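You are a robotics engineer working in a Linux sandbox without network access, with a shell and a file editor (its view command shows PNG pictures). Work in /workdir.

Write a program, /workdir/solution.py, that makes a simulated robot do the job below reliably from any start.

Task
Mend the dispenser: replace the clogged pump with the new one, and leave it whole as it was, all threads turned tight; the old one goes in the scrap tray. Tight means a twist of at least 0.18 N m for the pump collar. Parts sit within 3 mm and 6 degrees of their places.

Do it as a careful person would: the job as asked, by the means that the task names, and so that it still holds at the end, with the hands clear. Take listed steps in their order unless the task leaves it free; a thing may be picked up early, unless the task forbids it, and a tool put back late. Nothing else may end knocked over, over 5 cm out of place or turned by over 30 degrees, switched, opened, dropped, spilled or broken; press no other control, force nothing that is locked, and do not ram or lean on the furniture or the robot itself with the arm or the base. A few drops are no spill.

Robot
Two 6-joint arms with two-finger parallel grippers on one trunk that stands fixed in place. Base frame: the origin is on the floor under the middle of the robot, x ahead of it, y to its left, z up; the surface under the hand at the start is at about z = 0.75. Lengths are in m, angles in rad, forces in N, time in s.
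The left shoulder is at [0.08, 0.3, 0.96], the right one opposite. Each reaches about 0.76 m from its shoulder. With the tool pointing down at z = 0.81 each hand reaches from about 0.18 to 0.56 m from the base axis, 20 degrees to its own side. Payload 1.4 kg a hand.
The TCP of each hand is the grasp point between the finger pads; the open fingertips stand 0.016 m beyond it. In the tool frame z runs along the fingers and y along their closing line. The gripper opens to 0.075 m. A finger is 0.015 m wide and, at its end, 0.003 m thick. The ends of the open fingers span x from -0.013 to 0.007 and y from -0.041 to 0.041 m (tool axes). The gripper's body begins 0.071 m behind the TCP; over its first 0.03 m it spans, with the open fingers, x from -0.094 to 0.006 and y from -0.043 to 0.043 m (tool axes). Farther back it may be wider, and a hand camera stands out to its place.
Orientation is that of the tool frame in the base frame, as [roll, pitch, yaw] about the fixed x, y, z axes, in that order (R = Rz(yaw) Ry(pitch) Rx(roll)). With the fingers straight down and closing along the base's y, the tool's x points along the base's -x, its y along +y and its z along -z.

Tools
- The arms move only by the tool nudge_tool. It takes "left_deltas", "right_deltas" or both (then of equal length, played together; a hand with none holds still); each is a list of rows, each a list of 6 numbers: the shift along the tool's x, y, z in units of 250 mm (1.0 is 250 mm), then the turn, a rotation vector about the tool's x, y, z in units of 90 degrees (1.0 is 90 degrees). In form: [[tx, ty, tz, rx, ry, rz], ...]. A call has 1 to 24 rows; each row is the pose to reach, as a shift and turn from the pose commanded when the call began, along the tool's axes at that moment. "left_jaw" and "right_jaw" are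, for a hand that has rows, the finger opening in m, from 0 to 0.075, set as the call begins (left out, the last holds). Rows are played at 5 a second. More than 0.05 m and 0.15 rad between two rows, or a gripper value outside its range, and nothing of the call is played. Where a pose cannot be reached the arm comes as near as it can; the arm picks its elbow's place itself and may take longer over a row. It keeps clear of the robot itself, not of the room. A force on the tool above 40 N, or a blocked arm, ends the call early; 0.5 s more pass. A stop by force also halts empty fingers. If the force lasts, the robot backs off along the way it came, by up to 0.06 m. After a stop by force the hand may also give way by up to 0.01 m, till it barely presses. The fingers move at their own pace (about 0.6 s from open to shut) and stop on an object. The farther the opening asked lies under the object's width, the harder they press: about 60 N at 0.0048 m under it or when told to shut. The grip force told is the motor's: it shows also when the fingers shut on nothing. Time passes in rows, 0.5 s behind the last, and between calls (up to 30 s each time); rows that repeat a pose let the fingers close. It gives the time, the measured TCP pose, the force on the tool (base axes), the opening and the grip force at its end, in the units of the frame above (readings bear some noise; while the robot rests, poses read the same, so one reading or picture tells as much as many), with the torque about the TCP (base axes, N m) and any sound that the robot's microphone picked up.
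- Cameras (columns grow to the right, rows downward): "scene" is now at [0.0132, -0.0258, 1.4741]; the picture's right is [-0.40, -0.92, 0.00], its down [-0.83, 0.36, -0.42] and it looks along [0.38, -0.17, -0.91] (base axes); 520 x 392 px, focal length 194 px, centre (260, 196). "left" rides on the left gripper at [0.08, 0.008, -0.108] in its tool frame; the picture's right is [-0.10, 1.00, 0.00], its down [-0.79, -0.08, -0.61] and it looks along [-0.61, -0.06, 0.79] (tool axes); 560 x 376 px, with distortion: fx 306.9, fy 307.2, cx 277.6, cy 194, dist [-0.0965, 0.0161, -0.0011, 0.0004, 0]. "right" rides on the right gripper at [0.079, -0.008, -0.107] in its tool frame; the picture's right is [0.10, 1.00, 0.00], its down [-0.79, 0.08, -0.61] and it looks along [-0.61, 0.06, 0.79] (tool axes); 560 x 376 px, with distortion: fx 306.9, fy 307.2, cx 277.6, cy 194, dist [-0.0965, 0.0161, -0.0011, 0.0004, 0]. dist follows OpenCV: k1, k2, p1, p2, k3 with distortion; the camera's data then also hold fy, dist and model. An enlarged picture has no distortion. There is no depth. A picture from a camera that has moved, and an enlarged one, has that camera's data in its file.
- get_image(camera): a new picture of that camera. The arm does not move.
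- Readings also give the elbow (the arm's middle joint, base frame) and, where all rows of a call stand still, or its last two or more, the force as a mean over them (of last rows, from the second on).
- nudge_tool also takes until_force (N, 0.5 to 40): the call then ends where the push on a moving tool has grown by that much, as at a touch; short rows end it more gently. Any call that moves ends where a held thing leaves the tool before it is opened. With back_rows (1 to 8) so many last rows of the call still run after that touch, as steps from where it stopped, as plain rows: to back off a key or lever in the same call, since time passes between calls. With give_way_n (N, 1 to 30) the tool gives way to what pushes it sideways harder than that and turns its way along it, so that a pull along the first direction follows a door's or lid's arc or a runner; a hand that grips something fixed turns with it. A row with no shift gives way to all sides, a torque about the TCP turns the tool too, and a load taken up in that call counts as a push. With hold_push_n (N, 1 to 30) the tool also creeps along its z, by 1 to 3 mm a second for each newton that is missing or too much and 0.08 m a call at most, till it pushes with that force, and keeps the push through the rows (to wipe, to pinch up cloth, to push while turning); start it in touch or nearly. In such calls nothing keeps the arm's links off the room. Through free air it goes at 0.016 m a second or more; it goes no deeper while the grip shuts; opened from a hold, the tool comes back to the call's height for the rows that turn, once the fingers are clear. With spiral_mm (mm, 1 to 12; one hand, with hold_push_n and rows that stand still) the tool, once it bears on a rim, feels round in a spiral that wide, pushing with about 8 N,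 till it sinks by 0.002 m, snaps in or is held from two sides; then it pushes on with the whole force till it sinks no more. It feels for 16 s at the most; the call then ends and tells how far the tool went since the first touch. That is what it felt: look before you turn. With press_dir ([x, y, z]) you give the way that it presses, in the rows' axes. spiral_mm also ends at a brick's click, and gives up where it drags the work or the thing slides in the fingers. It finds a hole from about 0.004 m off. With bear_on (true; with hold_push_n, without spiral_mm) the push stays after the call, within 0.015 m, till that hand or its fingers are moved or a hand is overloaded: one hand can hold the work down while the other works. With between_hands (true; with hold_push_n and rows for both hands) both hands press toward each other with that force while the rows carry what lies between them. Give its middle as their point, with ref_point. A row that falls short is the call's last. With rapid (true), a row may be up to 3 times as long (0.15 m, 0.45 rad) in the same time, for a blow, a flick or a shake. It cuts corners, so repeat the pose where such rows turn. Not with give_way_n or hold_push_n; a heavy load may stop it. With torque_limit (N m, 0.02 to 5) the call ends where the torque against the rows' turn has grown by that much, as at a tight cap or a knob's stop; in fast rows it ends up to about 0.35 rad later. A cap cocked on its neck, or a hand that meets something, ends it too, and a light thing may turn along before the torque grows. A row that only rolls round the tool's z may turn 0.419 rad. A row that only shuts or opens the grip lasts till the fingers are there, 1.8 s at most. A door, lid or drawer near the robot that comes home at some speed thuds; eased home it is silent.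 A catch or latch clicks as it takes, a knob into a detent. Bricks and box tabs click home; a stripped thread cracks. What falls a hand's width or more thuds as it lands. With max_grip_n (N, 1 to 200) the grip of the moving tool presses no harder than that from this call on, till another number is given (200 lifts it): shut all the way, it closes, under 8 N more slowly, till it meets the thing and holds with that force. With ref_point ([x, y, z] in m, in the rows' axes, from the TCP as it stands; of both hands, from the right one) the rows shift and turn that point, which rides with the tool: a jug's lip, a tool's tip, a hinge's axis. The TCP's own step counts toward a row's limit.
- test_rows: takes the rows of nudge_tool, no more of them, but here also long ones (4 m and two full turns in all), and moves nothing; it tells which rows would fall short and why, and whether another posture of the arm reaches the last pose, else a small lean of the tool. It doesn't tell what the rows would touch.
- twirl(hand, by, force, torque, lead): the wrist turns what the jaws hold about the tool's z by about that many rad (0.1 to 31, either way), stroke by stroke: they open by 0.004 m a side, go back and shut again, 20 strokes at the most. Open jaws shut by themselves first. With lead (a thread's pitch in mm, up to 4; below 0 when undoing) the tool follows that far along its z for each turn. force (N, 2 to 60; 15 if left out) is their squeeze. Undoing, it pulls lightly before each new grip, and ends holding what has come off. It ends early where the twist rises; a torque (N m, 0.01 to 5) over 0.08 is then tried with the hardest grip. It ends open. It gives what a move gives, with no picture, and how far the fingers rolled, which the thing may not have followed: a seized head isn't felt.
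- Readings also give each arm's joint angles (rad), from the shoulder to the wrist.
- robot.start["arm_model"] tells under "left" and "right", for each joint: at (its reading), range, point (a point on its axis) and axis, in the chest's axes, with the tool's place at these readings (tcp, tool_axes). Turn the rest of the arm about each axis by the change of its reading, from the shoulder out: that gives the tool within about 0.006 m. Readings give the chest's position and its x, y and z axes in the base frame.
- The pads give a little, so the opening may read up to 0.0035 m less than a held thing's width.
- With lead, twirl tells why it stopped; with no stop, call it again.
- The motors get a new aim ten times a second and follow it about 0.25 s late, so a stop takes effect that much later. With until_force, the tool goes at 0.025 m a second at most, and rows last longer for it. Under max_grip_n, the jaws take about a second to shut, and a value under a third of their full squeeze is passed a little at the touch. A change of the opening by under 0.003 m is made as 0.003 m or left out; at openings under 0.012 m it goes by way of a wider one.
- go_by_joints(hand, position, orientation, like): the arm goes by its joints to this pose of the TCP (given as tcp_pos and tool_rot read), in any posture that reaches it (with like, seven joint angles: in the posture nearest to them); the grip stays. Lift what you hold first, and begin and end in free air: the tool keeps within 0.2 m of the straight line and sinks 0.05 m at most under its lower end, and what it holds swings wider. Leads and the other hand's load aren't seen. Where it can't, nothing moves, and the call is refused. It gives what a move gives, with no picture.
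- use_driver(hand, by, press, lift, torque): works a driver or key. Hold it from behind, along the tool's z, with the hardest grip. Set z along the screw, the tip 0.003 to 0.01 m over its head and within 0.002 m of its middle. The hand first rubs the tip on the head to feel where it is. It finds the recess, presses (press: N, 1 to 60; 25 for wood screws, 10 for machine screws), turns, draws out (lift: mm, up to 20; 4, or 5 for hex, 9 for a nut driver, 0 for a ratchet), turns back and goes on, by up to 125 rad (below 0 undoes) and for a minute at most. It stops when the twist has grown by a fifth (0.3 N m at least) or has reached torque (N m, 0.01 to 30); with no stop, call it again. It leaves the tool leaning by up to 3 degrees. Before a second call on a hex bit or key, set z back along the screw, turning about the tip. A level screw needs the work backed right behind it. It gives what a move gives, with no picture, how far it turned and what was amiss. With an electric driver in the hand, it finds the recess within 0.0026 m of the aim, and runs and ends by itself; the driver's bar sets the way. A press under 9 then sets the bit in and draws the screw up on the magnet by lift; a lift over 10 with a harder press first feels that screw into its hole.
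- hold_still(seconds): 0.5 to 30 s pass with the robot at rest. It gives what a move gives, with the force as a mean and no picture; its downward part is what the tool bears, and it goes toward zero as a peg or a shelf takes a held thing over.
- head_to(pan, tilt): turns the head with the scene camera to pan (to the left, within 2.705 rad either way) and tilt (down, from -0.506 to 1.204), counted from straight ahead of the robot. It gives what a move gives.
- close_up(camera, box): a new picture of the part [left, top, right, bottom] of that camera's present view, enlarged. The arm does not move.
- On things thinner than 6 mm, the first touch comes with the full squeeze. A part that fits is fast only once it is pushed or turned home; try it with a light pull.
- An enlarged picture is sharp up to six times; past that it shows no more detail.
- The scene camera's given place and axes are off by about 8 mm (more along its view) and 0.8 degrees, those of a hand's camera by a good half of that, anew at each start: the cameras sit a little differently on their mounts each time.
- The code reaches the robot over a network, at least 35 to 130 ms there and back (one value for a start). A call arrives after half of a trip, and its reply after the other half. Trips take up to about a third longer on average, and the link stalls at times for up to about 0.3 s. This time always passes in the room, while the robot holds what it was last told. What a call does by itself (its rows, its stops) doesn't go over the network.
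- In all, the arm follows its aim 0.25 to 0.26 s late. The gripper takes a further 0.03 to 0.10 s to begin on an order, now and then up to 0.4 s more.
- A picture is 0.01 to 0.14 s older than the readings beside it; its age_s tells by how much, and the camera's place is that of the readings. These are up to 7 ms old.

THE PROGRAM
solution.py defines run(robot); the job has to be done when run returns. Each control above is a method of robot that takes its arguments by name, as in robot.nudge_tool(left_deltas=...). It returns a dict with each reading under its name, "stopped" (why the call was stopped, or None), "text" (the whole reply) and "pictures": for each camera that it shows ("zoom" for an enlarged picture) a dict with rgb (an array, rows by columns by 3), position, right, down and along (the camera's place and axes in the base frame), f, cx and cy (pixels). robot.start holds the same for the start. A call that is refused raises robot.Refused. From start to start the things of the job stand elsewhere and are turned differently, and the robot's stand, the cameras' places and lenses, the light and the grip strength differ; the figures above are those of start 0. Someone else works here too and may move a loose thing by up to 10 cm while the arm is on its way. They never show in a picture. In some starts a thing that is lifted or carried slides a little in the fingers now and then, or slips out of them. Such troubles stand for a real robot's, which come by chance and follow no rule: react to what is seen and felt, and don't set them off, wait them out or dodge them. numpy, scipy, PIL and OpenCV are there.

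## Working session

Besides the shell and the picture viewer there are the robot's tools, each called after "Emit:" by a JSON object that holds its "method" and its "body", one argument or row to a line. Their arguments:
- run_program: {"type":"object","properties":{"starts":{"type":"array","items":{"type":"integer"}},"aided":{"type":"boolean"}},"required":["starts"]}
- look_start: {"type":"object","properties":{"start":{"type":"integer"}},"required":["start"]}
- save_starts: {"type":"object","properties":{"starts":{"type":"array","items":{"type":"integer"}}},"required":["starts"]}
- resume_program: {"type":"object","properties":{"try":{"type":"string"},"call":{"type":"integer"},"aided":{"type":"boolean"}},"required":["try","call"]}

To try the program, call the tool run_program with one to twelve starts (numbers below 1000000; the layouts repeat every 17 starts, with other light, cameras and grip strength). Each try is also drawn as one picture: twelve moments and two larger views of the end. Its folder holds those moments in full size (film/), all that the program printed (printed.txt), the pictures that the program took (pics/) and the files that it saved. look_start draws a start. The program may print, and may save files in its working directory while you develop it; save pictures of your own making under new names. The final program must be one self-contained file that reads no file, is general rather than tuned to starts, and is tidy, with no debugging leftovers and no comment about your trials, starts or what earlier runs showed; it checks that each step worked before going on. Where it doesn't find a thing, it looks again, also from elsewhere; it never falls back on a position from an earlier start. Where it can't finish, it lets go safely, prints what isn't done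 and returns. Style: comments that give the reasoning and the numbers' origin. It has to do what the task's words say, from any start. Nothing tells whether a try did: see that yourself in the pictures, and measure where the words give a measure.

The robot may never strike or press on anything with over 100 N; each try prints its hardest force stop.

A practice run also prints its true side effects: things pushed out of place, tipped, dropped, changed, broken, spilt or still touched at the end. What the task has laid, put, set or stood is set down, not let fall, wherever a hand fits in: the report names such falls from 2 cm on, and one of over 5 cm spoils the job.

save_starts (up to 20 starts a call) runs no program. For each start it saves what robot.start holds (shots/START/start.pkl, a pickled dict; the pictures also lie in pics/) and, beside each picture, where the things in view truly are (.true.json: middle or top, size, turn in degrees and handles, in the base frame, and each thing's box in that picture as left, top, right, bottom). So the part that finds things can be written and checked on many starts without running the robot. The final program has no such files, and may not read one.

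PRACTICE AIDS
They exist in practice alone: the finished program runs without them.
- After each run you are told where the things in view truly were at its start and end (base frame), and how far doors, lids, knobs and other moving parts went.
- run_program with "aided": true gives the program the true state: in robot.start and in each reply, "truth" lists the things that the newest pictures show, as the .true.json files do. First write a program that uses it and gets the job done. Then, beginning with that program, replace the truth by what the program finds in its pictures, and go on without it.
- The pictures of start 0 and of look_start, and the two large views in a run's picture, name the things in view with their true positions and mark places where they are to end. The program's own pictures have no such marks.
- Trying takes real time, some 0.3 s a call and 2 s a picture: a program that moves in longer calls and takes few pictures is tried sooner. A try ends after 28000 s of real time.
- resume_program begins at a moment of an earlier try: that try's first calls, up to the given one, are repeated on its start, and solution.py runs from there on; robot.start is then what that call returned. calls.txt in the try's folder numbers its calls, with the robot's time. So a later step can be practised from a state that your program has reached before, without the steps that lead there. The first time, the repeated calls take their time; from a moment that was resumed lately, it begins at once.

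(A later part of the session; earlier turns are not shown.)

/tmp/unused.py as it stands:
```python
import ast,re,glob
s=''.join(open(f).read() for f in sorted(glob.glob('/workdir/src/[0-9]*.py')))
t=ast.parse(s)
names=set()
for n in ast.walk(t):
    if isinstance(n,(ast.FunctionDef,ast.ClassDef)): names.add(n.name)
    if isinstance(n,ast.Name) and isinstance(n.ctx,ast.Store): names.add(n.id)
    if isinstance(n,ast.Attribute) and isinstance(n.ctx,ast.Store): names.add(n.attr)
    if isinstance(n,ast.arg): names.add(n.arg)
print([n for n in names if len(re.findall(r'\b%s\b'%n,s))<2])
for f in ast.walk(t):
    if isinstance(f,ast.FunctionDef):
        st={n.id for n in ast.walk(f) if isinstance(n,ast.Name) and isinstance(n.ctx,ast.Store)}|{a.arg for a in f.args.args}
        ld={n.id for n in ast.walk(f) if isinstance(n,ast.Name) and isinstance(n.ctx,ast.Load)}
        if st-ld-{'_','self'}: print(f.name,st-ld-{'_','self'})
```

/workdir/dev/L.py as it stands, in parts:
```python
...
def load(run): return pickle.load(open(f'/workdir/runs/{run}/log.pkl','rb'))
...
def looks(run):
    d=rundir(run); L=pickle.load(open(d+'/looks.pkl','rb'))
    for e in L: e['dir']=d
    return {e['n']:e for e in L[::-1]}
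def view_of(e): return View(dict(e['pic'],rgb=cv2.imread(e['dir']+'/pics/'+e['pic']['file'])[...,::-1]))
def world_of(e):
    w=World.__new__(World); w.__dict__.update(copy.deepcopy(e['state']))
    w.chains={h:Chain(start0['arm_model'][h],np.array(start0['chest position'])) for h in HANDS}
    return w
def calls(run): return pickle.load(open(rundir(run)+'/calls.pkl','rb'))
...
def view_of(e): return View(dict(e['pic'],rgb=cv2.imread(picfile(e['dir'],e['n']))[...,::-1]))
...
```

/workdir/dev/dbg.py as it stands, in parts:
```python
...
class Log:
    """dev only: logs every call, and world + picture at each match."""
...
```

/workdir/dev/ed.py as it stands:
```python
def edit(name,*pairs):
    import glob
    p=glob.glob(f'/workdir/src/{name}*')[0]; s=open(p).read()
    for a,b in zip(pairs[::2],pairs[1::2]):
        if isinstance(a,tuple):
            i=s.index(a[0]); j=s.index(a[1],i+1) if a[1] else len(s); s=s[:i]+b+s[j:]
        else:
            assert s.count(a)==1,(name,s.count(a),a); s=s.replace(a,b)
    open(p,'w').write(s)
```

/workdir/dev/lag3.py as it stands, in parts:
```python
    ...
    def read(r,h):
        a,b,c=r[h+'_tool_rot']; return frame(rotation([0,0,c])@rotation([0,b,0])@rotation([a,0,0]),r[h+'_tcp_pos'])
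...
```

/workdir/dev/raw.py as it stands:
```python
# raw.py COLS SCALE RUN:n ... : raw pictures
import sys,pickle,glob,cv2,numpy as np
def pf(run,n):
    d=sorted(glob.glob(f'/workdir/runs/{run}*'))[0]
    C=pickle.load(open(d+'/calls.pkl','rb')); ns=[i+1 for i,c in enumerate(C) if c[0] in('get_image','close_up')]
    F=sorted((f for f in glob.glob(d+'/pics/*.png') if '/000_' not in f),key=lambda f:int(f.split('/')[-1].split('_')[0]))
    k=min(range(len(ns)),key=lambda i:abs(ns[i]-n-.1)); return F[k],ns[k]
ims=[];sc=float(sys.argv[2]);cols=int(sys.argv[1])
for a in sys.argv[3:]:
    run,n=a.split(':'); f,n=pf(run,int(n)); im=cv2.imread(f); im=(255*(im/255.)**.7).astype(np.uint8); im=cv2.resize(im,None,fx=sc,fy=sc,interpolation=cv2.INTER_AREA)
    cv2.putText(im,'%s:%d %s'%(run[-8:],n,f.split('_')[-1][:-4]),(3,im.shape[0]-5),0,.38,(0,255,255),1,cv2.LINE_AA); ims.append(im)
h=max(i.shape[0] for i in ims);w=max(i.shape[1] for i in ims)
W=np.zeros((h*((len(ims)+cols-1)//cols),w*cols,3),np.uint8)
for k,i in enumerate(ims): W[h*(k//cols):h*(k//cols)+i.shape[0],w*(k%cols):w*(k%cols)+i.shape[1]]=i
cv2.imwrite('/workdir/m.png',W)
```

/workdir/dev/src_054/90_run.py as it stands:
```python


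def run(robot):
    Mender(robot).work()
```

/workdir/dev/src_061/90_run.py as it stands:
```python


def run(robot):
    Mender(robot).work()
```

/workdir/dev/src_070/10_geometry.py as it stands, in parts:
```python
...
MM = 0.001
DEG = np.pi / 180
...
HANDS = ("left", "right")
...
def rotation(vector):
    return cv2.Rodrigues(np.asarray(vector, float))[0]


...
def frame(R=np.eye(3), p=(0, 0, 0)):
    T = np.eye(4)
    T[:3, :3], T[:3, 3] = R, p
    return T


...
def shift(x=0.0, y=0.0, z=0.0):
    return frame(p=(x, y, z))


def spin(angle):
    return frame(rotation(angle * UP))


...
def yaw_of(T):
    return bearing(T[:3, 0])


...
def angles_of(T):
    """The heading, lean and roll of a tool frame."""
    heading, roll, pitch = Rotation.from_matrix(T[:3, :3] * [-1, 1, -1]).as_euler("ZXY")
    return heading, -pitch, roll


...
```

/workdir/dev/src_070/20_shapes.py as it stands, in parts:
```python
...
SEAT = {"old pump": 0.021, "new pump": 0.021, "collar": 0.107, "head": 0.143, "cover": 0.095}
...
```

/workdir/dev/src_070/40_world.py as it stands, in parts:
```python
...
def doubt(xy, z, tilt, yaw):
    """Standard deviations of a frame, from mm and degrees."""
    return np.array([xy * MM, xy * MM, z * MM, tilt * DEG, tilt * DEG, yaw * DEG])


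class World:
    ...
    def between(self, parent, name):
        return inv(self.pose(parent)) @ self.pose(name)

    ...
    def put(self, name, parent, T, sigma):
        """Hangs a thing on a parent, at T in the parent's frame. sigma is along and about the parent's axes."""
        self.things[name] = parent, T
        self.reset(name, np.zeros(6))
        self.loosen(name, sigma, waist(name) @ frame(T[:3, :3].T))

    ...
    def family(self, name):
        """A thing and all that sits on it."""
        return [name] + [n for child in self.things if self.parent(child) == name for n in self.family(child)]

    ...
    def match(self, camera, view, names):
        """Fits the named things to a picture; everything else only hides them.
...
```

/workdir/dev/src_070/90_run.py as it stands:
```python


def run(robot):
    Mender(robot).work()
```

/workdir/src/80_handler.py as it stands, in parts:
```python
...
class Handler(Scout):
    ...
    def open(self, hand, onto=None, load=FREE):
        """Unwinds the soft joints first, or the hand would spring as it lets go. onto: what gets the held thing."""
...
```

```bash
cd /workdir/runs; for r in 070_start133 071_start150; do n=$(grep -n "TROUBLE the \(left hand was\|bottle slipped\)" $r/log.txt | head -1 | cut -d: -f1); sed -n "$((n-9)),$((n))p" $r/log.txt | cut -c1-200; echo; done; n=$(grep -n "TROUBLE" 071_start151/log.txt | head -1 | cut -d: -f1); sed -n "$((n-32)),$((n))p" 071_start151/log.txt | cut -c1-150; grep -l "bottle slipped\|held thing left" */printed.txt | tr '\n' ' '
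```

```text
 #759 t949 nudge l 3x[3.4, -2.2, 10.4, 0.2, 0.2, -0.7]  p [365.5, 206.9, 834.9] F [0.0, 0.4, 0.0] Mz -0.04 w 75.0 g 0 
 #760 t950 nudge l 2x[-0.4, 0.9, 9.5, -0.3, 0.1, -0.2]  p [370.6, 200.3, 831.6] F [-0.2, -0.1, 0.5] Mz 0.0 w 75.0 g 0 
 #761 look left x1.1 z2 1 bottle 0.86/77 collar 0.59/2 head 0.75/2 cover 1.00/9 new pump 0.75/1
 #762 t951 nudge l 1x[-0.3, -0.7, 2.0, 0.4, 0.1, -0.0]  p [370.3, 198.1, 829.8] F [0.5, 1.0, 2.5] Mz -0.04 w 75.0 g 0 
 #763 t952 nudge l 1x[-1.1, 0.6, -1.6, -0.1, -0.0, 0.4]  p [369.6, 199.2, 829.5] F [0.0, -0.6, -1.7] Mz -0.06 w 75.0 g 0 
 #764 t952 nudge l 1x[-2.0, 0.8, -0.5, -0.0, -0.4, 0.6]  p [370.3, 199.3, 831.2] F [-1.0, -1.3, -0.3] Mz 0.02 w 75.0 g 0 
 #765 t954 nudge l 1x[0.0, 0.0, 0.0, 0.0, 0.0, 0.0] {'max_grip_n': 40, 'left_jaw': 0.0} p [370.8, 199.0, 832.1] F [1.3, 0.5, -1.2] Mz 0.03 w 57.8 g 34 
 #766 t956 nudge l 7x[-37.8, 7.6, -6.6, 0.1, -3.2, 3.4]  p [377.3, 195.6, 864.4] F [-2.3, -2.3, -0.5] Mz 0.09 w 51.9 g 34 stopped in row 7 (left hand): the held thing left the tool; the commanded pose
>> withdraw  @766 t956
!! TROUBLE the left hand was stopped: stopped in row 7 (left hand): the held thing left the tool; the commanded pose is now the measured one [('carry_home', 1932), ('carry_bottle', 1916), ('lift', 164

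 #773 t948 nudge l 1x[0.2, -1.2, -1.0, 0.3, 0.0, -0.1]  p [342.3, 192.3, 851.1] F [1.0, -0.3, -0.2] Mz 0.0 w 74.9 g 0 
 #774 t949 nudge l 2x[0.0, 0.2, 8.5, -0.0, 0.2, 0.2]  p [343.8, 187.2, 845.1] F [0.9, -0.6, -1.0] Mz 0.04 w 74.9 g 0 
 #775 t950 nudge l 3x[-2.5, 2.0, 11.0, -0.1, -0.5, 0.6]  p [351.6, 178.1, 841.7] F [-1.8, 1.8, 1.5] Mz -0.04 w 74.9 g 0 
 #776 t951 nudge l 2x[1.0, 0.9, 9.2, -0.1, 0.1, -0.2]  p [357.1, 173.1, 835.3] F [-1.0, 0.4, 0.4] Mz 0.0 w 74.9 g 0 
 #777 look left x1.1 z2 0 bottle 0.80/66 collar 0.46/1 head 0.45/1 cover 0.93/9 new pump 0.73/3
 #778 t952 nudge l 1x[-0.2, -0.1, 1.1, 0.0, 0.2, -0.1]  p [356.3, 172.4, 835.7] F [-0.4, 1.0, 1.1] Mz -0.02 w 74.9 g 0 
 #779 t954 nudge l 1x[0.0, 0.0, 0.0, 0.0, 0.0, 0.0] {'max_grip_n': 40, 'left_jaw': 0.0} p [356.9, 172.3, 835.9] F [-1.2, 0.2, 1.5] Mz 0.01 w 57.8 g 34 
 #780 t957 nudge l 8x[-41.2, 8.6, -11.0, -0.7, -4.4, 3.2]  p [368.5, 168.1, 872.4] F [-0.2, -0.4, -2.0] Mz 0.05 w 53.1 g 30 
>> withdraw  @780 t957
!! TROUBLE the bottle slipped out of the left hand [('carry_home', 1932), ('carry_bottle', 1916), ('lift', 1647), ('inspect', 1616), ('feel', 1612)]

    = bottle est [375.1, 158.8, 750.0] yaw 37 tilt 0.0
 #616 t766 nudge l 8x[-4.9, -4.8, -8.3, -7.2, 0.5, -34.2] {'left_jaw': 0.04} p [367.4, 152.2, 956.8] F [-0.2, 0.7, 0.0] Mz -0.01 w 40.0 g 0 
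 #617 look left x1.9 z2 2 bottle 0.87/28 collar 0.88/41 head 0.88/65 new pump 0.67/0
 #618 t767 nudge l 3x[-8.1, 1.7, 16.4, -0.9, 11.9, -0.5]  p [376.9, 158.8, 943.3] F [-4.1, 1.7, -1.3] Mz 0.05 w 40.0 g 0 
 #619 look left x2.9 z2 1 bottle 0.76/35 collar 0.75/43 head 0.91/106 new pump 0.00/0
 #620 t768 nudge l 3x[1.2, 0.1, 10.1, 0.2, 0.7, 0.0]  p [377.0, 158.6, 935.5] F [-2.8, 0.3, -0.3] Mz 0.03 w 40.0 g 0 
 #621 t770 nudge l 3x[0.3, 0.6, 12.0, 0.2, -0.1, 0.2]  p [376.0, 158.0, 923.4] F [-1.6, 0.3, 1.2] Mz 0.06 w 40.0 g 0 
 #622 t771 nudge l 2x[-0.9, 0.5, 9.8, -0.0, -0.5, -0.0]  p [375.7, 158.4, 913.6] F [0.4, -0.2, 0.9] Mz -0.02 w 40.0 g 0 
 #623 look left x2.9 z2 0 bottle 0.84/27 collar 0.76/49 head 0.88/122 new pump 1.00/0
 #624 t773 nudge l 1x[0.0, 0.0, 0.0, 0.0, 0.0, 0.0] {'max_grip_n': 25, 'left_jaw': 0.0} p [376.0, 159.3, 911.6] F [0.0, -0.8, 1.4] Mz 0.01 w 21.1 g 21
 #625 t774 nudge l 1x[0.1, -0.2, 0.2, -0.1, 0.0, -5.9]  p [376.5, 158.3, 911.8] F [2.3, -1.4, 0.9] Mz -0.01 w 21.1 g 21 
 #626 t774 nudge l 1x[0.9, -1.5, 0.1, 0.3, -0.1, 0.4]  p [376.2, 157.8, 911.6] F [-1.3, 0.5, 0.6] Mz 0.0 w 21.1 g 21 
 #627 t775 nudge l 1x[0.0, 0.0, 0.0, 0.0, 0.0, 0.0] {'left_jaw': 0.04} p [376.3, 157.9, 911.6] F [-1.9, 0.9, 0.7] Mz -0.01 w 40.3 g 0 
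 #629 t777 nudge l 6x[0.4, -0.3, -39.8, -0.1, -0.0, 0.0]  p [376.3, 157.7, 947.9] F [0.4, -0.1, -0.9] Mz 0.03 w 40.3 g 0 
>> find_nozzle  @629 t777
 #630 look left x1.4 z2 4 bottle 0.92/34 collar 0.85/27 head 0.85/47 new pump 0.00/0
 #631 look left x2.6 z2 1 bottle 0.78/42 collar 0.81/44 head 0.89/87 new pump 0.00/0
    = head est [376.4, 158.5, 893.8] yaw -52 tilt 0.1
    = bottle est [375.2, 158.9, 750.0] yaw 37 tilt 0.0
>> sits_right head @631 t777
 #632 look left x2.0 z2 0 bottle 0.93/46 collar 0.80/33 head 0.89/68 new pump 0.00/0
 #633 look left x2.0 z2 9 bottle 0.89/44 collar 0.79/32 head 0.81/58 new pump 0.00/0
 #633 look left x2.0 z2 1 bottle 0.89/44 collar 0.77/31 head 0.40/11 new pump 0.00/0
 #633 look left x2.0 z2 0 bottle 0.90/45 collar 0.79/33 head 0.37/2 new pump 0.67/0
 #634 look right x1.6 z2 0 bottle 0.41/6 collar 0.94/16 head 0.80/8 new pump 1.00/0
 #634 look right x1.6 z2 1 bottle 0.60/13 collar 0.98/16 head 1.00/10 new pump 1.00/0
 #634 look right x1.6 z2 0 bottle 0.66/15 collar 0.98/17 head 1.00/10 new pump 1.00/0
 #635 look right x1.6 z2 0 bottle 0.65/14 collar 0.94/16 head 0.00/-3 new pump 0.00/0
 #635 look right x1.6 z2 0 bottle 0.63/14 collar 0.94/16 head 0.12/-1 new pump 1.00/1
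 #635 look right x1.6 z2 0 bottle 0.65/14 collar 0.94/16 head 0.20/-1 new pump 0.70/1
    = head est [376.8, 158.7, 893.9] yaw -51 tilt 0.1
>> withdraw  @635 t777
!! TROUBLE the head does not sit right [('fit', 1806)]
017_start6/printed.txt 026_start14/printed.txt 033_start84/printed.txt 045_start3/printed.txt 046_start0/printed.txt 047_start0/printed.txt 053_start104/printed.txt 061_start126/printed.txt 070_start133/printed.txt 071_start150/printed.txt 
```

```bash
cd /workdir/dev; cat > /tmp/t.py <<'EOF'
from L import *
import re
# every lift of the bottle: hand, lean, height, forward shift, whether it slipped
rows=[]
for d in sorted(glob.glob('/workdir/runs/0[4-7]*')):
    try: C=pickle.load(open(d+'/calls.pkl','rb'))
    except Exception: continue
    for i,(name,kw,r) in enumerate(C[:-1]):
        if kw.get('max_grip_n')==40:
            h='left' if 'left_jaw' in kw else 'right'; n2,k2,r2=C[i+1]
            if h+'_deltas' not in k2 or h+'_tcp_pos' not in r2: continue
            dz=r2[h+'_tcp_pos'][2]-r[h+'_tcp_pos'][2]
            if dz<.005: continue
            roll,pitch,yaw=r[h+'_tool_rot']; R=rotation([0,0,yaw])@rotation([0,pitch,0])@rotation([roll,0,0])
            rows.append((d[-12:],i+1,h,round(angles_of(frame(R))[1]/DEG),round(dz*1e3),round(r[h+'_width']*1e3,1),round(r2[h+'_width']*1e3,1),r[h+'_grip_force']))
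print(len(rows))
for h in HANDS:
    for lo,hi in((40,62),(62,71),(71,90)):
        S=[r for r in rows if r[2]==h and lo<=r[3]<hi]; print(h,lo,hi,len(S),[r for r in S if r[6]<56])
print([r[:5] for r in rows if r[2]=='left' and r[3]<66])
EOF
PYTHONPATH=.:$PYTHONPATH python3 /tmp/t.py; python3 raw.py 3 0.7 070_start133:761 071_start150:777 070_start133:784
```

```text
152
left 40 62 47 [('s/046_start0', 34, 'left', 58, 39, 57.0, 52.8, 35.2), ('s/047_start0', 18, 'left', 58, 48, 57.9, 52.2, 35.5), ('071_start150', 779, 'left', 58, 37, 57.8, 53.1, 34.1)]
left 62 71 78 [('053_start104', 724, 'left', 68, 30, 57.8, 52.1, 34.7), ('070_start133', 765, 'left', 66, 33, 57.8, 51.9, 34.3)]
left 71 90 2 []
right 40 62 7 []
right 62 71 10 []
right 71 90 8 []
[('/043_start10', 764, 'left', 59, 19), ('s/045_start1', 34, 'left', 63, 19), ('s/045_start1', 785, 'left', 59, 20), ('s/045_start3', 820, 'left', 56, 22), ('s/045_start5', 33, 'left', 59, 21), ('s/045_start5', 762, 'left', 58, 20), ('s/046_start0', 34, 'left', 58, 39), ('s/046_start0', 71, 'left', 58, 18), ('s/046_start0', 940, 'left', 58, 21), ('s/047_start0', 18, 'left', 58, 48), ('051_start102', 33, 'left', 59, 20), ('051_start102', 755, 'left', 59, 20), ('051_start103', 31, 'left', 54, 20), ('051_start103', 707, 'left', 53, 18), ('054_start106', 770, 'left', 58, 20), ('054_start107', 34, 'left', 59, 20), ('054_start107', 713, 'left', 58, 20), ('054_start114', 721, 'left', 60, 20), ('059_start116', 36, 'left', 58, 21), ('059_start116', 688, 'left', 58, 19), ('059_start127', 38, 'left', 59, 20), ('059_start127', 756, 'left', 59, 20), ('060_start116', 16, 'left', 58, 20), ('060_start116', 54, 'left', 58, 19), ('060_start116', 256, 'left', 58, 19), ('061_start118', 33, 'left', 59, 19), ('061_start118', 851, 'left', 57, 20), ('061_start119',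 36, 'left', 59, 20), ('061_start119', 720, 'left', 59, 21), ('061_start120', 31, 'left', 62, 20), ('061_start122', 895, 'left', 65, 19), ('061_start124', 30, 'left', 59, 21), ('064_start124', 179, 'left', 59, 20), ('070_start131', 742, 'left', 60, 21), ('070_start133', 802, 'left', 57, 20), ('070_start135', 32, 'left', 59, 19), ('070_start135', 701, 'left', 57, 20), ('070_start136', 34, 'left', 59, 20), ('070_start136', 694, 'left', 58, 21), ('070_start137', 31, 'left', 53, 19), ('070_start137', 732, 'left', 53, 20), ('070_start139', 33, 'left', 65, 18), ('070_start139', 730, 'left', 65, 20), ('071_start141', 30, 'left', 59, 20), ('071_start141', 693, 'left', 59, 20), ('071_start142', 32, 'left', 65, 21), ('071_start144', 31, 'left', 59, 19), ('071_start144', 722, 'left', 59, 19), ('071_start148', 738, 'left', 60, 21), ('071_start150', 32, 'left', 57, 19), ('071_start150', 779, 'left', 58, 37), ('071_start150', 969, 'left', 58, 19), ('071_start151', 33, 'left', 59, 21)]
```

View /workdir/m.png

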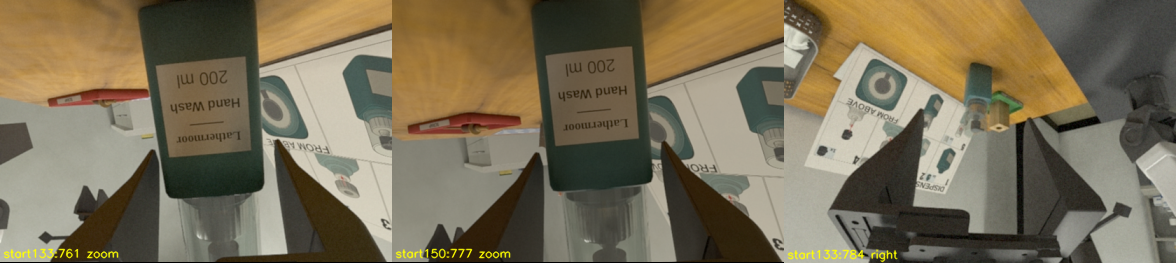

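```bash
cd /workdir/dev; awk '/TROUBLE/{p=1} p' ../runs/071_start151/log.txt | grep ">>\|= head\|= bottle\|SEATED" | head -24; grep -h "SEATED head" ../runs/07[01]*/log.txt | tr '\n' ' '; python3 raw.py 3 0.7 071_start151:633 071_start151:635
```

```text
>> survey  @644 t798
    = bottle est [375.6, 158.2, 750.0] yaw 37 tilt 0.0
>> put_on head @653 t800
>> steady  @653 t800
    = bottle est [373.4, 158.4, 750.0] yaw 38 tilt 0.0
>> fetch head @670 t824
>> find_nozzle  @670 t824
    = head est [374.8, 157.8, 893.7] yaw -53 tilt 0.2
    = bottle est [373.6, 158.2, 750.0] yaw 37 tilt 0.0
>> way_on head @687 t843
>> aim_nozzle  @712 t863
>> find_nozzle  @712 t863
    = head est [373.9, 156.5, 893.5] yaw -52 tilt 0.1
    = bottle est [373.4, 156.5, 750.0] yaw 37 tilt 0.0
>> sits_right head @714 t863
    = head est [373.9, 156.5, 893.6] yaw -52 tilt 0.1
SEATED head [ 0.32  0.31  0.6  -0.05 -0.05  1.1 ]
>> put_on cover @718 t863
>> fetch cover @718 t863
>> way_on cover @734 t882
SEATED cover [ 0.39  0.5  -1.81  0.07 -0.31  0.  ]
>> sits_right cover @773 t920
SEATED cover [  0.02  -0.01   0.01  -0.    -0.   -30.51]
>> release  @778 t926
SEATED head [ 0.82 -0.58  0.62 -0.09  0.15  0.47] SEATED head [-0.76  1.28 -0.71  0.15 -0.09  0.  ] SEATED head [ 0.75 -0.15  0.32  0.4   0.15  1.24] SEATED head [-0.23  1.93 -0.2   0.21 -0.52  0.  ] SEATED head [ 0.49  0.67  0.52  0.24 -0.11  0.58] SEATED head [ 0.8   0.34  0.5  -0.06 -0.03 -0.76] SEATED head [-0.04  1.69  0.11 -0.08  0.04  0.39] SEATED head [-2.51  0.8  -0.94 -0.03 -0.41 -0.  ] SEATED head [-0.33  0.15  0.72 -0.17 -0.02  0.77] SEATED head [-0.77  0.73 -0.09 -0.15  0.57  0.  ] SEATED head [ 0.    0.05  0.03  0.01  0.01 -0.4 ] SEATED head [-0.14  0.08 -0.05 -0.16 -0.13  0.33] SEATED head [ 1.08 -0.63 -0.26  0.46  0.05 -0.  ] SEATED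 head [ 0.06 -0.    0.02  0.   -0.02 -0.97] SEATED head [ 0.31  0.41  0.04 -0.35 -0.07 -0.26] SEATED head [-0.28 -0.49 -0.83  0.41 -0.5   0.  ] SEATED head [-0.06 -0.01 -0.01 -0.    0.   -0.5 ] SEATED head [ 0.67 -0.23  0.1  -0.19  0.03 -0.75] SEATED head [-0.28  0.17 -0.07 -0.09 -0.07 -0.  ] SEATED head [-0.05 -0.    0.02  0.    0.02  0.17] SEATED head [ 0.33  1.21 -0.37  0.05  0.16 -0.  ] SEATED head [-0.03  0.05  0.04  0.01  0.   -0.4 ] SEATED head [ 0.58 -0.13 -0.77  0.13 -0.09  0.  ] SEATED head [ 0.43 -0.03  0.45 -0.1  -0.39  0.89] SEATED head [ 1.39  0.87 -0.38  0.56  0.31 -0.  ] SEATED head [ 0.17 -0.25  0.32 -0.11 -0.1  -0.85] SEATED head [-0.07  0.96 -1.05  0.02  0.66 -0.  ] SEATED head [ 0.03  0.05  0.04  0.    0.   -0.48] SEATED head [-0.39 -0.08  1.12 -0.17 -0.    0.05] SEATED head [ 0.67  0.26  0.86 -0.16 -0.27 -0.22] SEATED head [-0.1  -0.36 -0.22  0.02 -0.05  0.  ] SEATED head [ 0.68 -0.21  0.67  0.08  0.2  -1.11] SEATED head [ 0.12  1.51 -0.08 -0.14 -0.15 -0.  ] SEATED head [ 0.39 -0.38  0.72 -0.18 -0.09  0.07] SEATED head [ 0.59  0.29 -0.49 -0.01  0.51  0.  ] SEATED head [ 0.05  0.01  0.02 -0.   -0.02 -0.21] SEATED head [-1.25 -0.24 -1.03  0.39 -0.01  0.  ] SEATED head [ 0.   -0.28  0.35 -0.31  0.37  1.33] SEATED head [ 0.32  0.31  0.6  -0.05 -0.05  1.1 ] 
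```

View /workdir/m.png

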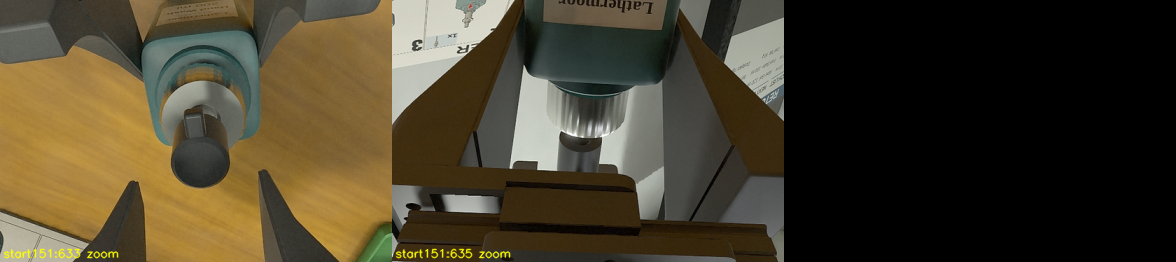

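```bash
cd /workdir/dev; cat > /tmp/t.py <<'EOF'
from L import *
import re
Log.say=lambda *a:0
out={}
for d in sorted(glob.glob('/workdir/runs/07[01]*'))[6:]:
    run=d.split('/')[-1]; Ls=looks(run)
    for name,n in re.findall(r'>> sits_right (.*?) @(\d+)',open(d+'/log.txt').read()):
        n=int(n)
        for xy in (.3,.8):
            scores,share=np.zeros(3),0
            for k in (2,4):
                e=Ls[n+k]; w=world_of(e); view=view_of(e); seat=shift(z=SEAT[name])@spin(yaw_of(w.between('bottle',name))); fits=[]
                for z in (0,5*MM,10*MM):
                    w.put(name,'bottle',shift(z=z)@seat,doubt(xy,.5,.7,1)); fits.append(w.match(e['camera'],view,w.family('bottle'))[0])
                scores+=[max(f.score,0) for f in fits]; share+=fits[0].share[name]/2
            out.setdefault((name,xy),[]).append((scores[0]-scores[1:].max(),share))
for k,v in sorted(out.items()):
    v=np.array(v); print(k,len(v),'margin',np.sort(v[:,0])[:4],'med %.0f'%np.median(v[:,0]),'share',np.sort(v[:,1])[:4])
EOF
PYTHONPATH=.:$PYTHONPATH timeout 570 python3 /tmp/t.py
```

```text
('collar', 0.3) 18 margin [38.92 39.38 40.15 40.4 ] med 44 share [0.65 0.72 0.76 0.77]
('collar', 0.8) 18 margin [33.43 36.7  37.33 39.48] med 46 share [0.8  0.81 0.82 0.84]
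('cover', 0.3) 19 margin [6.39 7.43 7.63 8.98] med 17 share [0.51 0.52 0.59 0.68]
('cover', 0.8) 19 margin [4.58 5.79 7.77 7.85] med 17 share [0.61 0.66 0.68 0.69]
('head', 0.3) 19 margin [40.88 42.21 42.42 42.73] med 49 share [0.4  0.53 0.63 0.67]
('head', 0.8) 19 margin [27.23 29.48 30.03 33.47] med 43 share [0.63 0.67 0.67 0.67]
('new pump', 0.3) 18 margin [31.79 35.91 36.23 36.53] med 49 share [0.76 0.84 0.89 0.9 ]
('new pump', 0.8) 18 margin [24.91 26.77 28.83 30.16] med 40 share [0.89 0.9  0.9  0.91]
```

```bash
cd /workdir/dev; cat > /tmp/e.py <<'EOF'
from ed import edit
edit('85','''shift(z=z) @ seat, doubt(0.3, 0.5, 0.7, 1))''','''shift(z=z) @ seat, doubt(0.8, 0.5, 0.7, 1))  # with the pump's play''')
EOF
PYTHONPATH=.:$PYTHONPATH python3 /tmp/e.py; awk 'length>120' ../src/*.py; ls -la mc.py; cat mc.py
```

```text
-rw-r--r-- 1 agent agent 2008 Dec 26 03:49 mc.py
from L import *
import re
rng=np.random.default_rng(int(sys.argv[1])); tally=Counter()
for d in sorted(glob.glob('/workdir/runs/02[23]*'))[int(sys.argv[1])%2::2]:
    run=d.split('/')[-1]
    for name in('collar','head','cover'):
        if not re.search('>> fetch '+name,open(d+'/log.txt').read()): continue
        for k in range(10):
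            m=state(run,step='fetch '+name); w=m.world; sp=m.space; T=w.pose(name); r=SHAPES[name][0].points[:,0].max()
            while True:
                N=shift(*rng.uniform(.05,.1)*toward(rng.uniform(0,7)))@T
                if sp.read_map(sp.to_edge,N[:3,3])>r and sp.gap(apply(N,SHAPES[name][0].skin),sp.obstacles([name,'left']))>.005: break
            w.put(name,None,N,doubt(1,1,1,1))
            ends=[(0,w.pose('bottle')@m.seats['head'])] if name=='head' else []
            def can(hands,ends=(),a=False):
                try: m.choose_grip(hands,name,ends,a); return True
                except Trouble: return False
            res='ok' if can(['left'],ends) else 'noend' if ends and can(['left']) else None
            if not res:
                w.read['right']=tool([.26,-.42,1],-.5,.4); w.rehang('bottle',None) if 0 else w.put('bottle',None,state(run,step='fetch '+name).world.pose('bottle'),doubt(1,1,1,1))
                res='released' if can(['left']) else 'anyhow' if can(['left'],(),True) else 'right' if can(['right'],(),True) else None
            if not res:
                res='none'
                for o in('cover','head','bottle','spares'):
                    if o!=name and w.parent(o) is None:
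                        with w.supposing():
                            w.lose(o,w.pose(o))
                            if can(['left'],(),True): res='move '+o; break
                print(run,name,N[:2,3].round(3),res,{o:(w.place(o)[:2]-N[:2,3]).round(3).tolist() for o in('cover','head','bottle','spares') if o!=name and w.parent(o) is None and norm(w.place(o)-N[:3,3])<.12})
            tally[name,res]+=1
print(sorted(tally.items()))
```

```bash
cd /workdir && ls && cat build.sh && wc -l src/*.py && awk 'length>120' src/*.py | head && python3 /tmp/unused.py 2>&1 | tail -20
```

```text
build.sh
dev
m.png
m2.png
mont.py
pics
runs
shots
solution.py
src
start0
#!/bin/bash
# build.sh            -> final solution.py
# build.sh dev [exp]  -> with logging hooks (and an experiment instead of 90_run.py)
cd /workdir
if [ "$1" = dev ]; then
  cat src/[0-8]*.py dev/dbg.py ${2:-src/90_run.py} dev/wrap.py > solution.py
else cat src/[0-9]*.py > solution.py; fi
python3 -m py_compile solution.py && rm -rf __pycache__ && wc -l solution.py
   195 src/10_geometry.py
   185 src/20_shapes.py
   297 src/30_vision.py
   261 src/40_world.py
   195 src/50_space.py
   120 src/60_rig.py
   175 src/70_scout.py
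   263 src/80_handler.py
   704 src/85_mender.py
     4 src/90_run.py
  2399 total
[]
```

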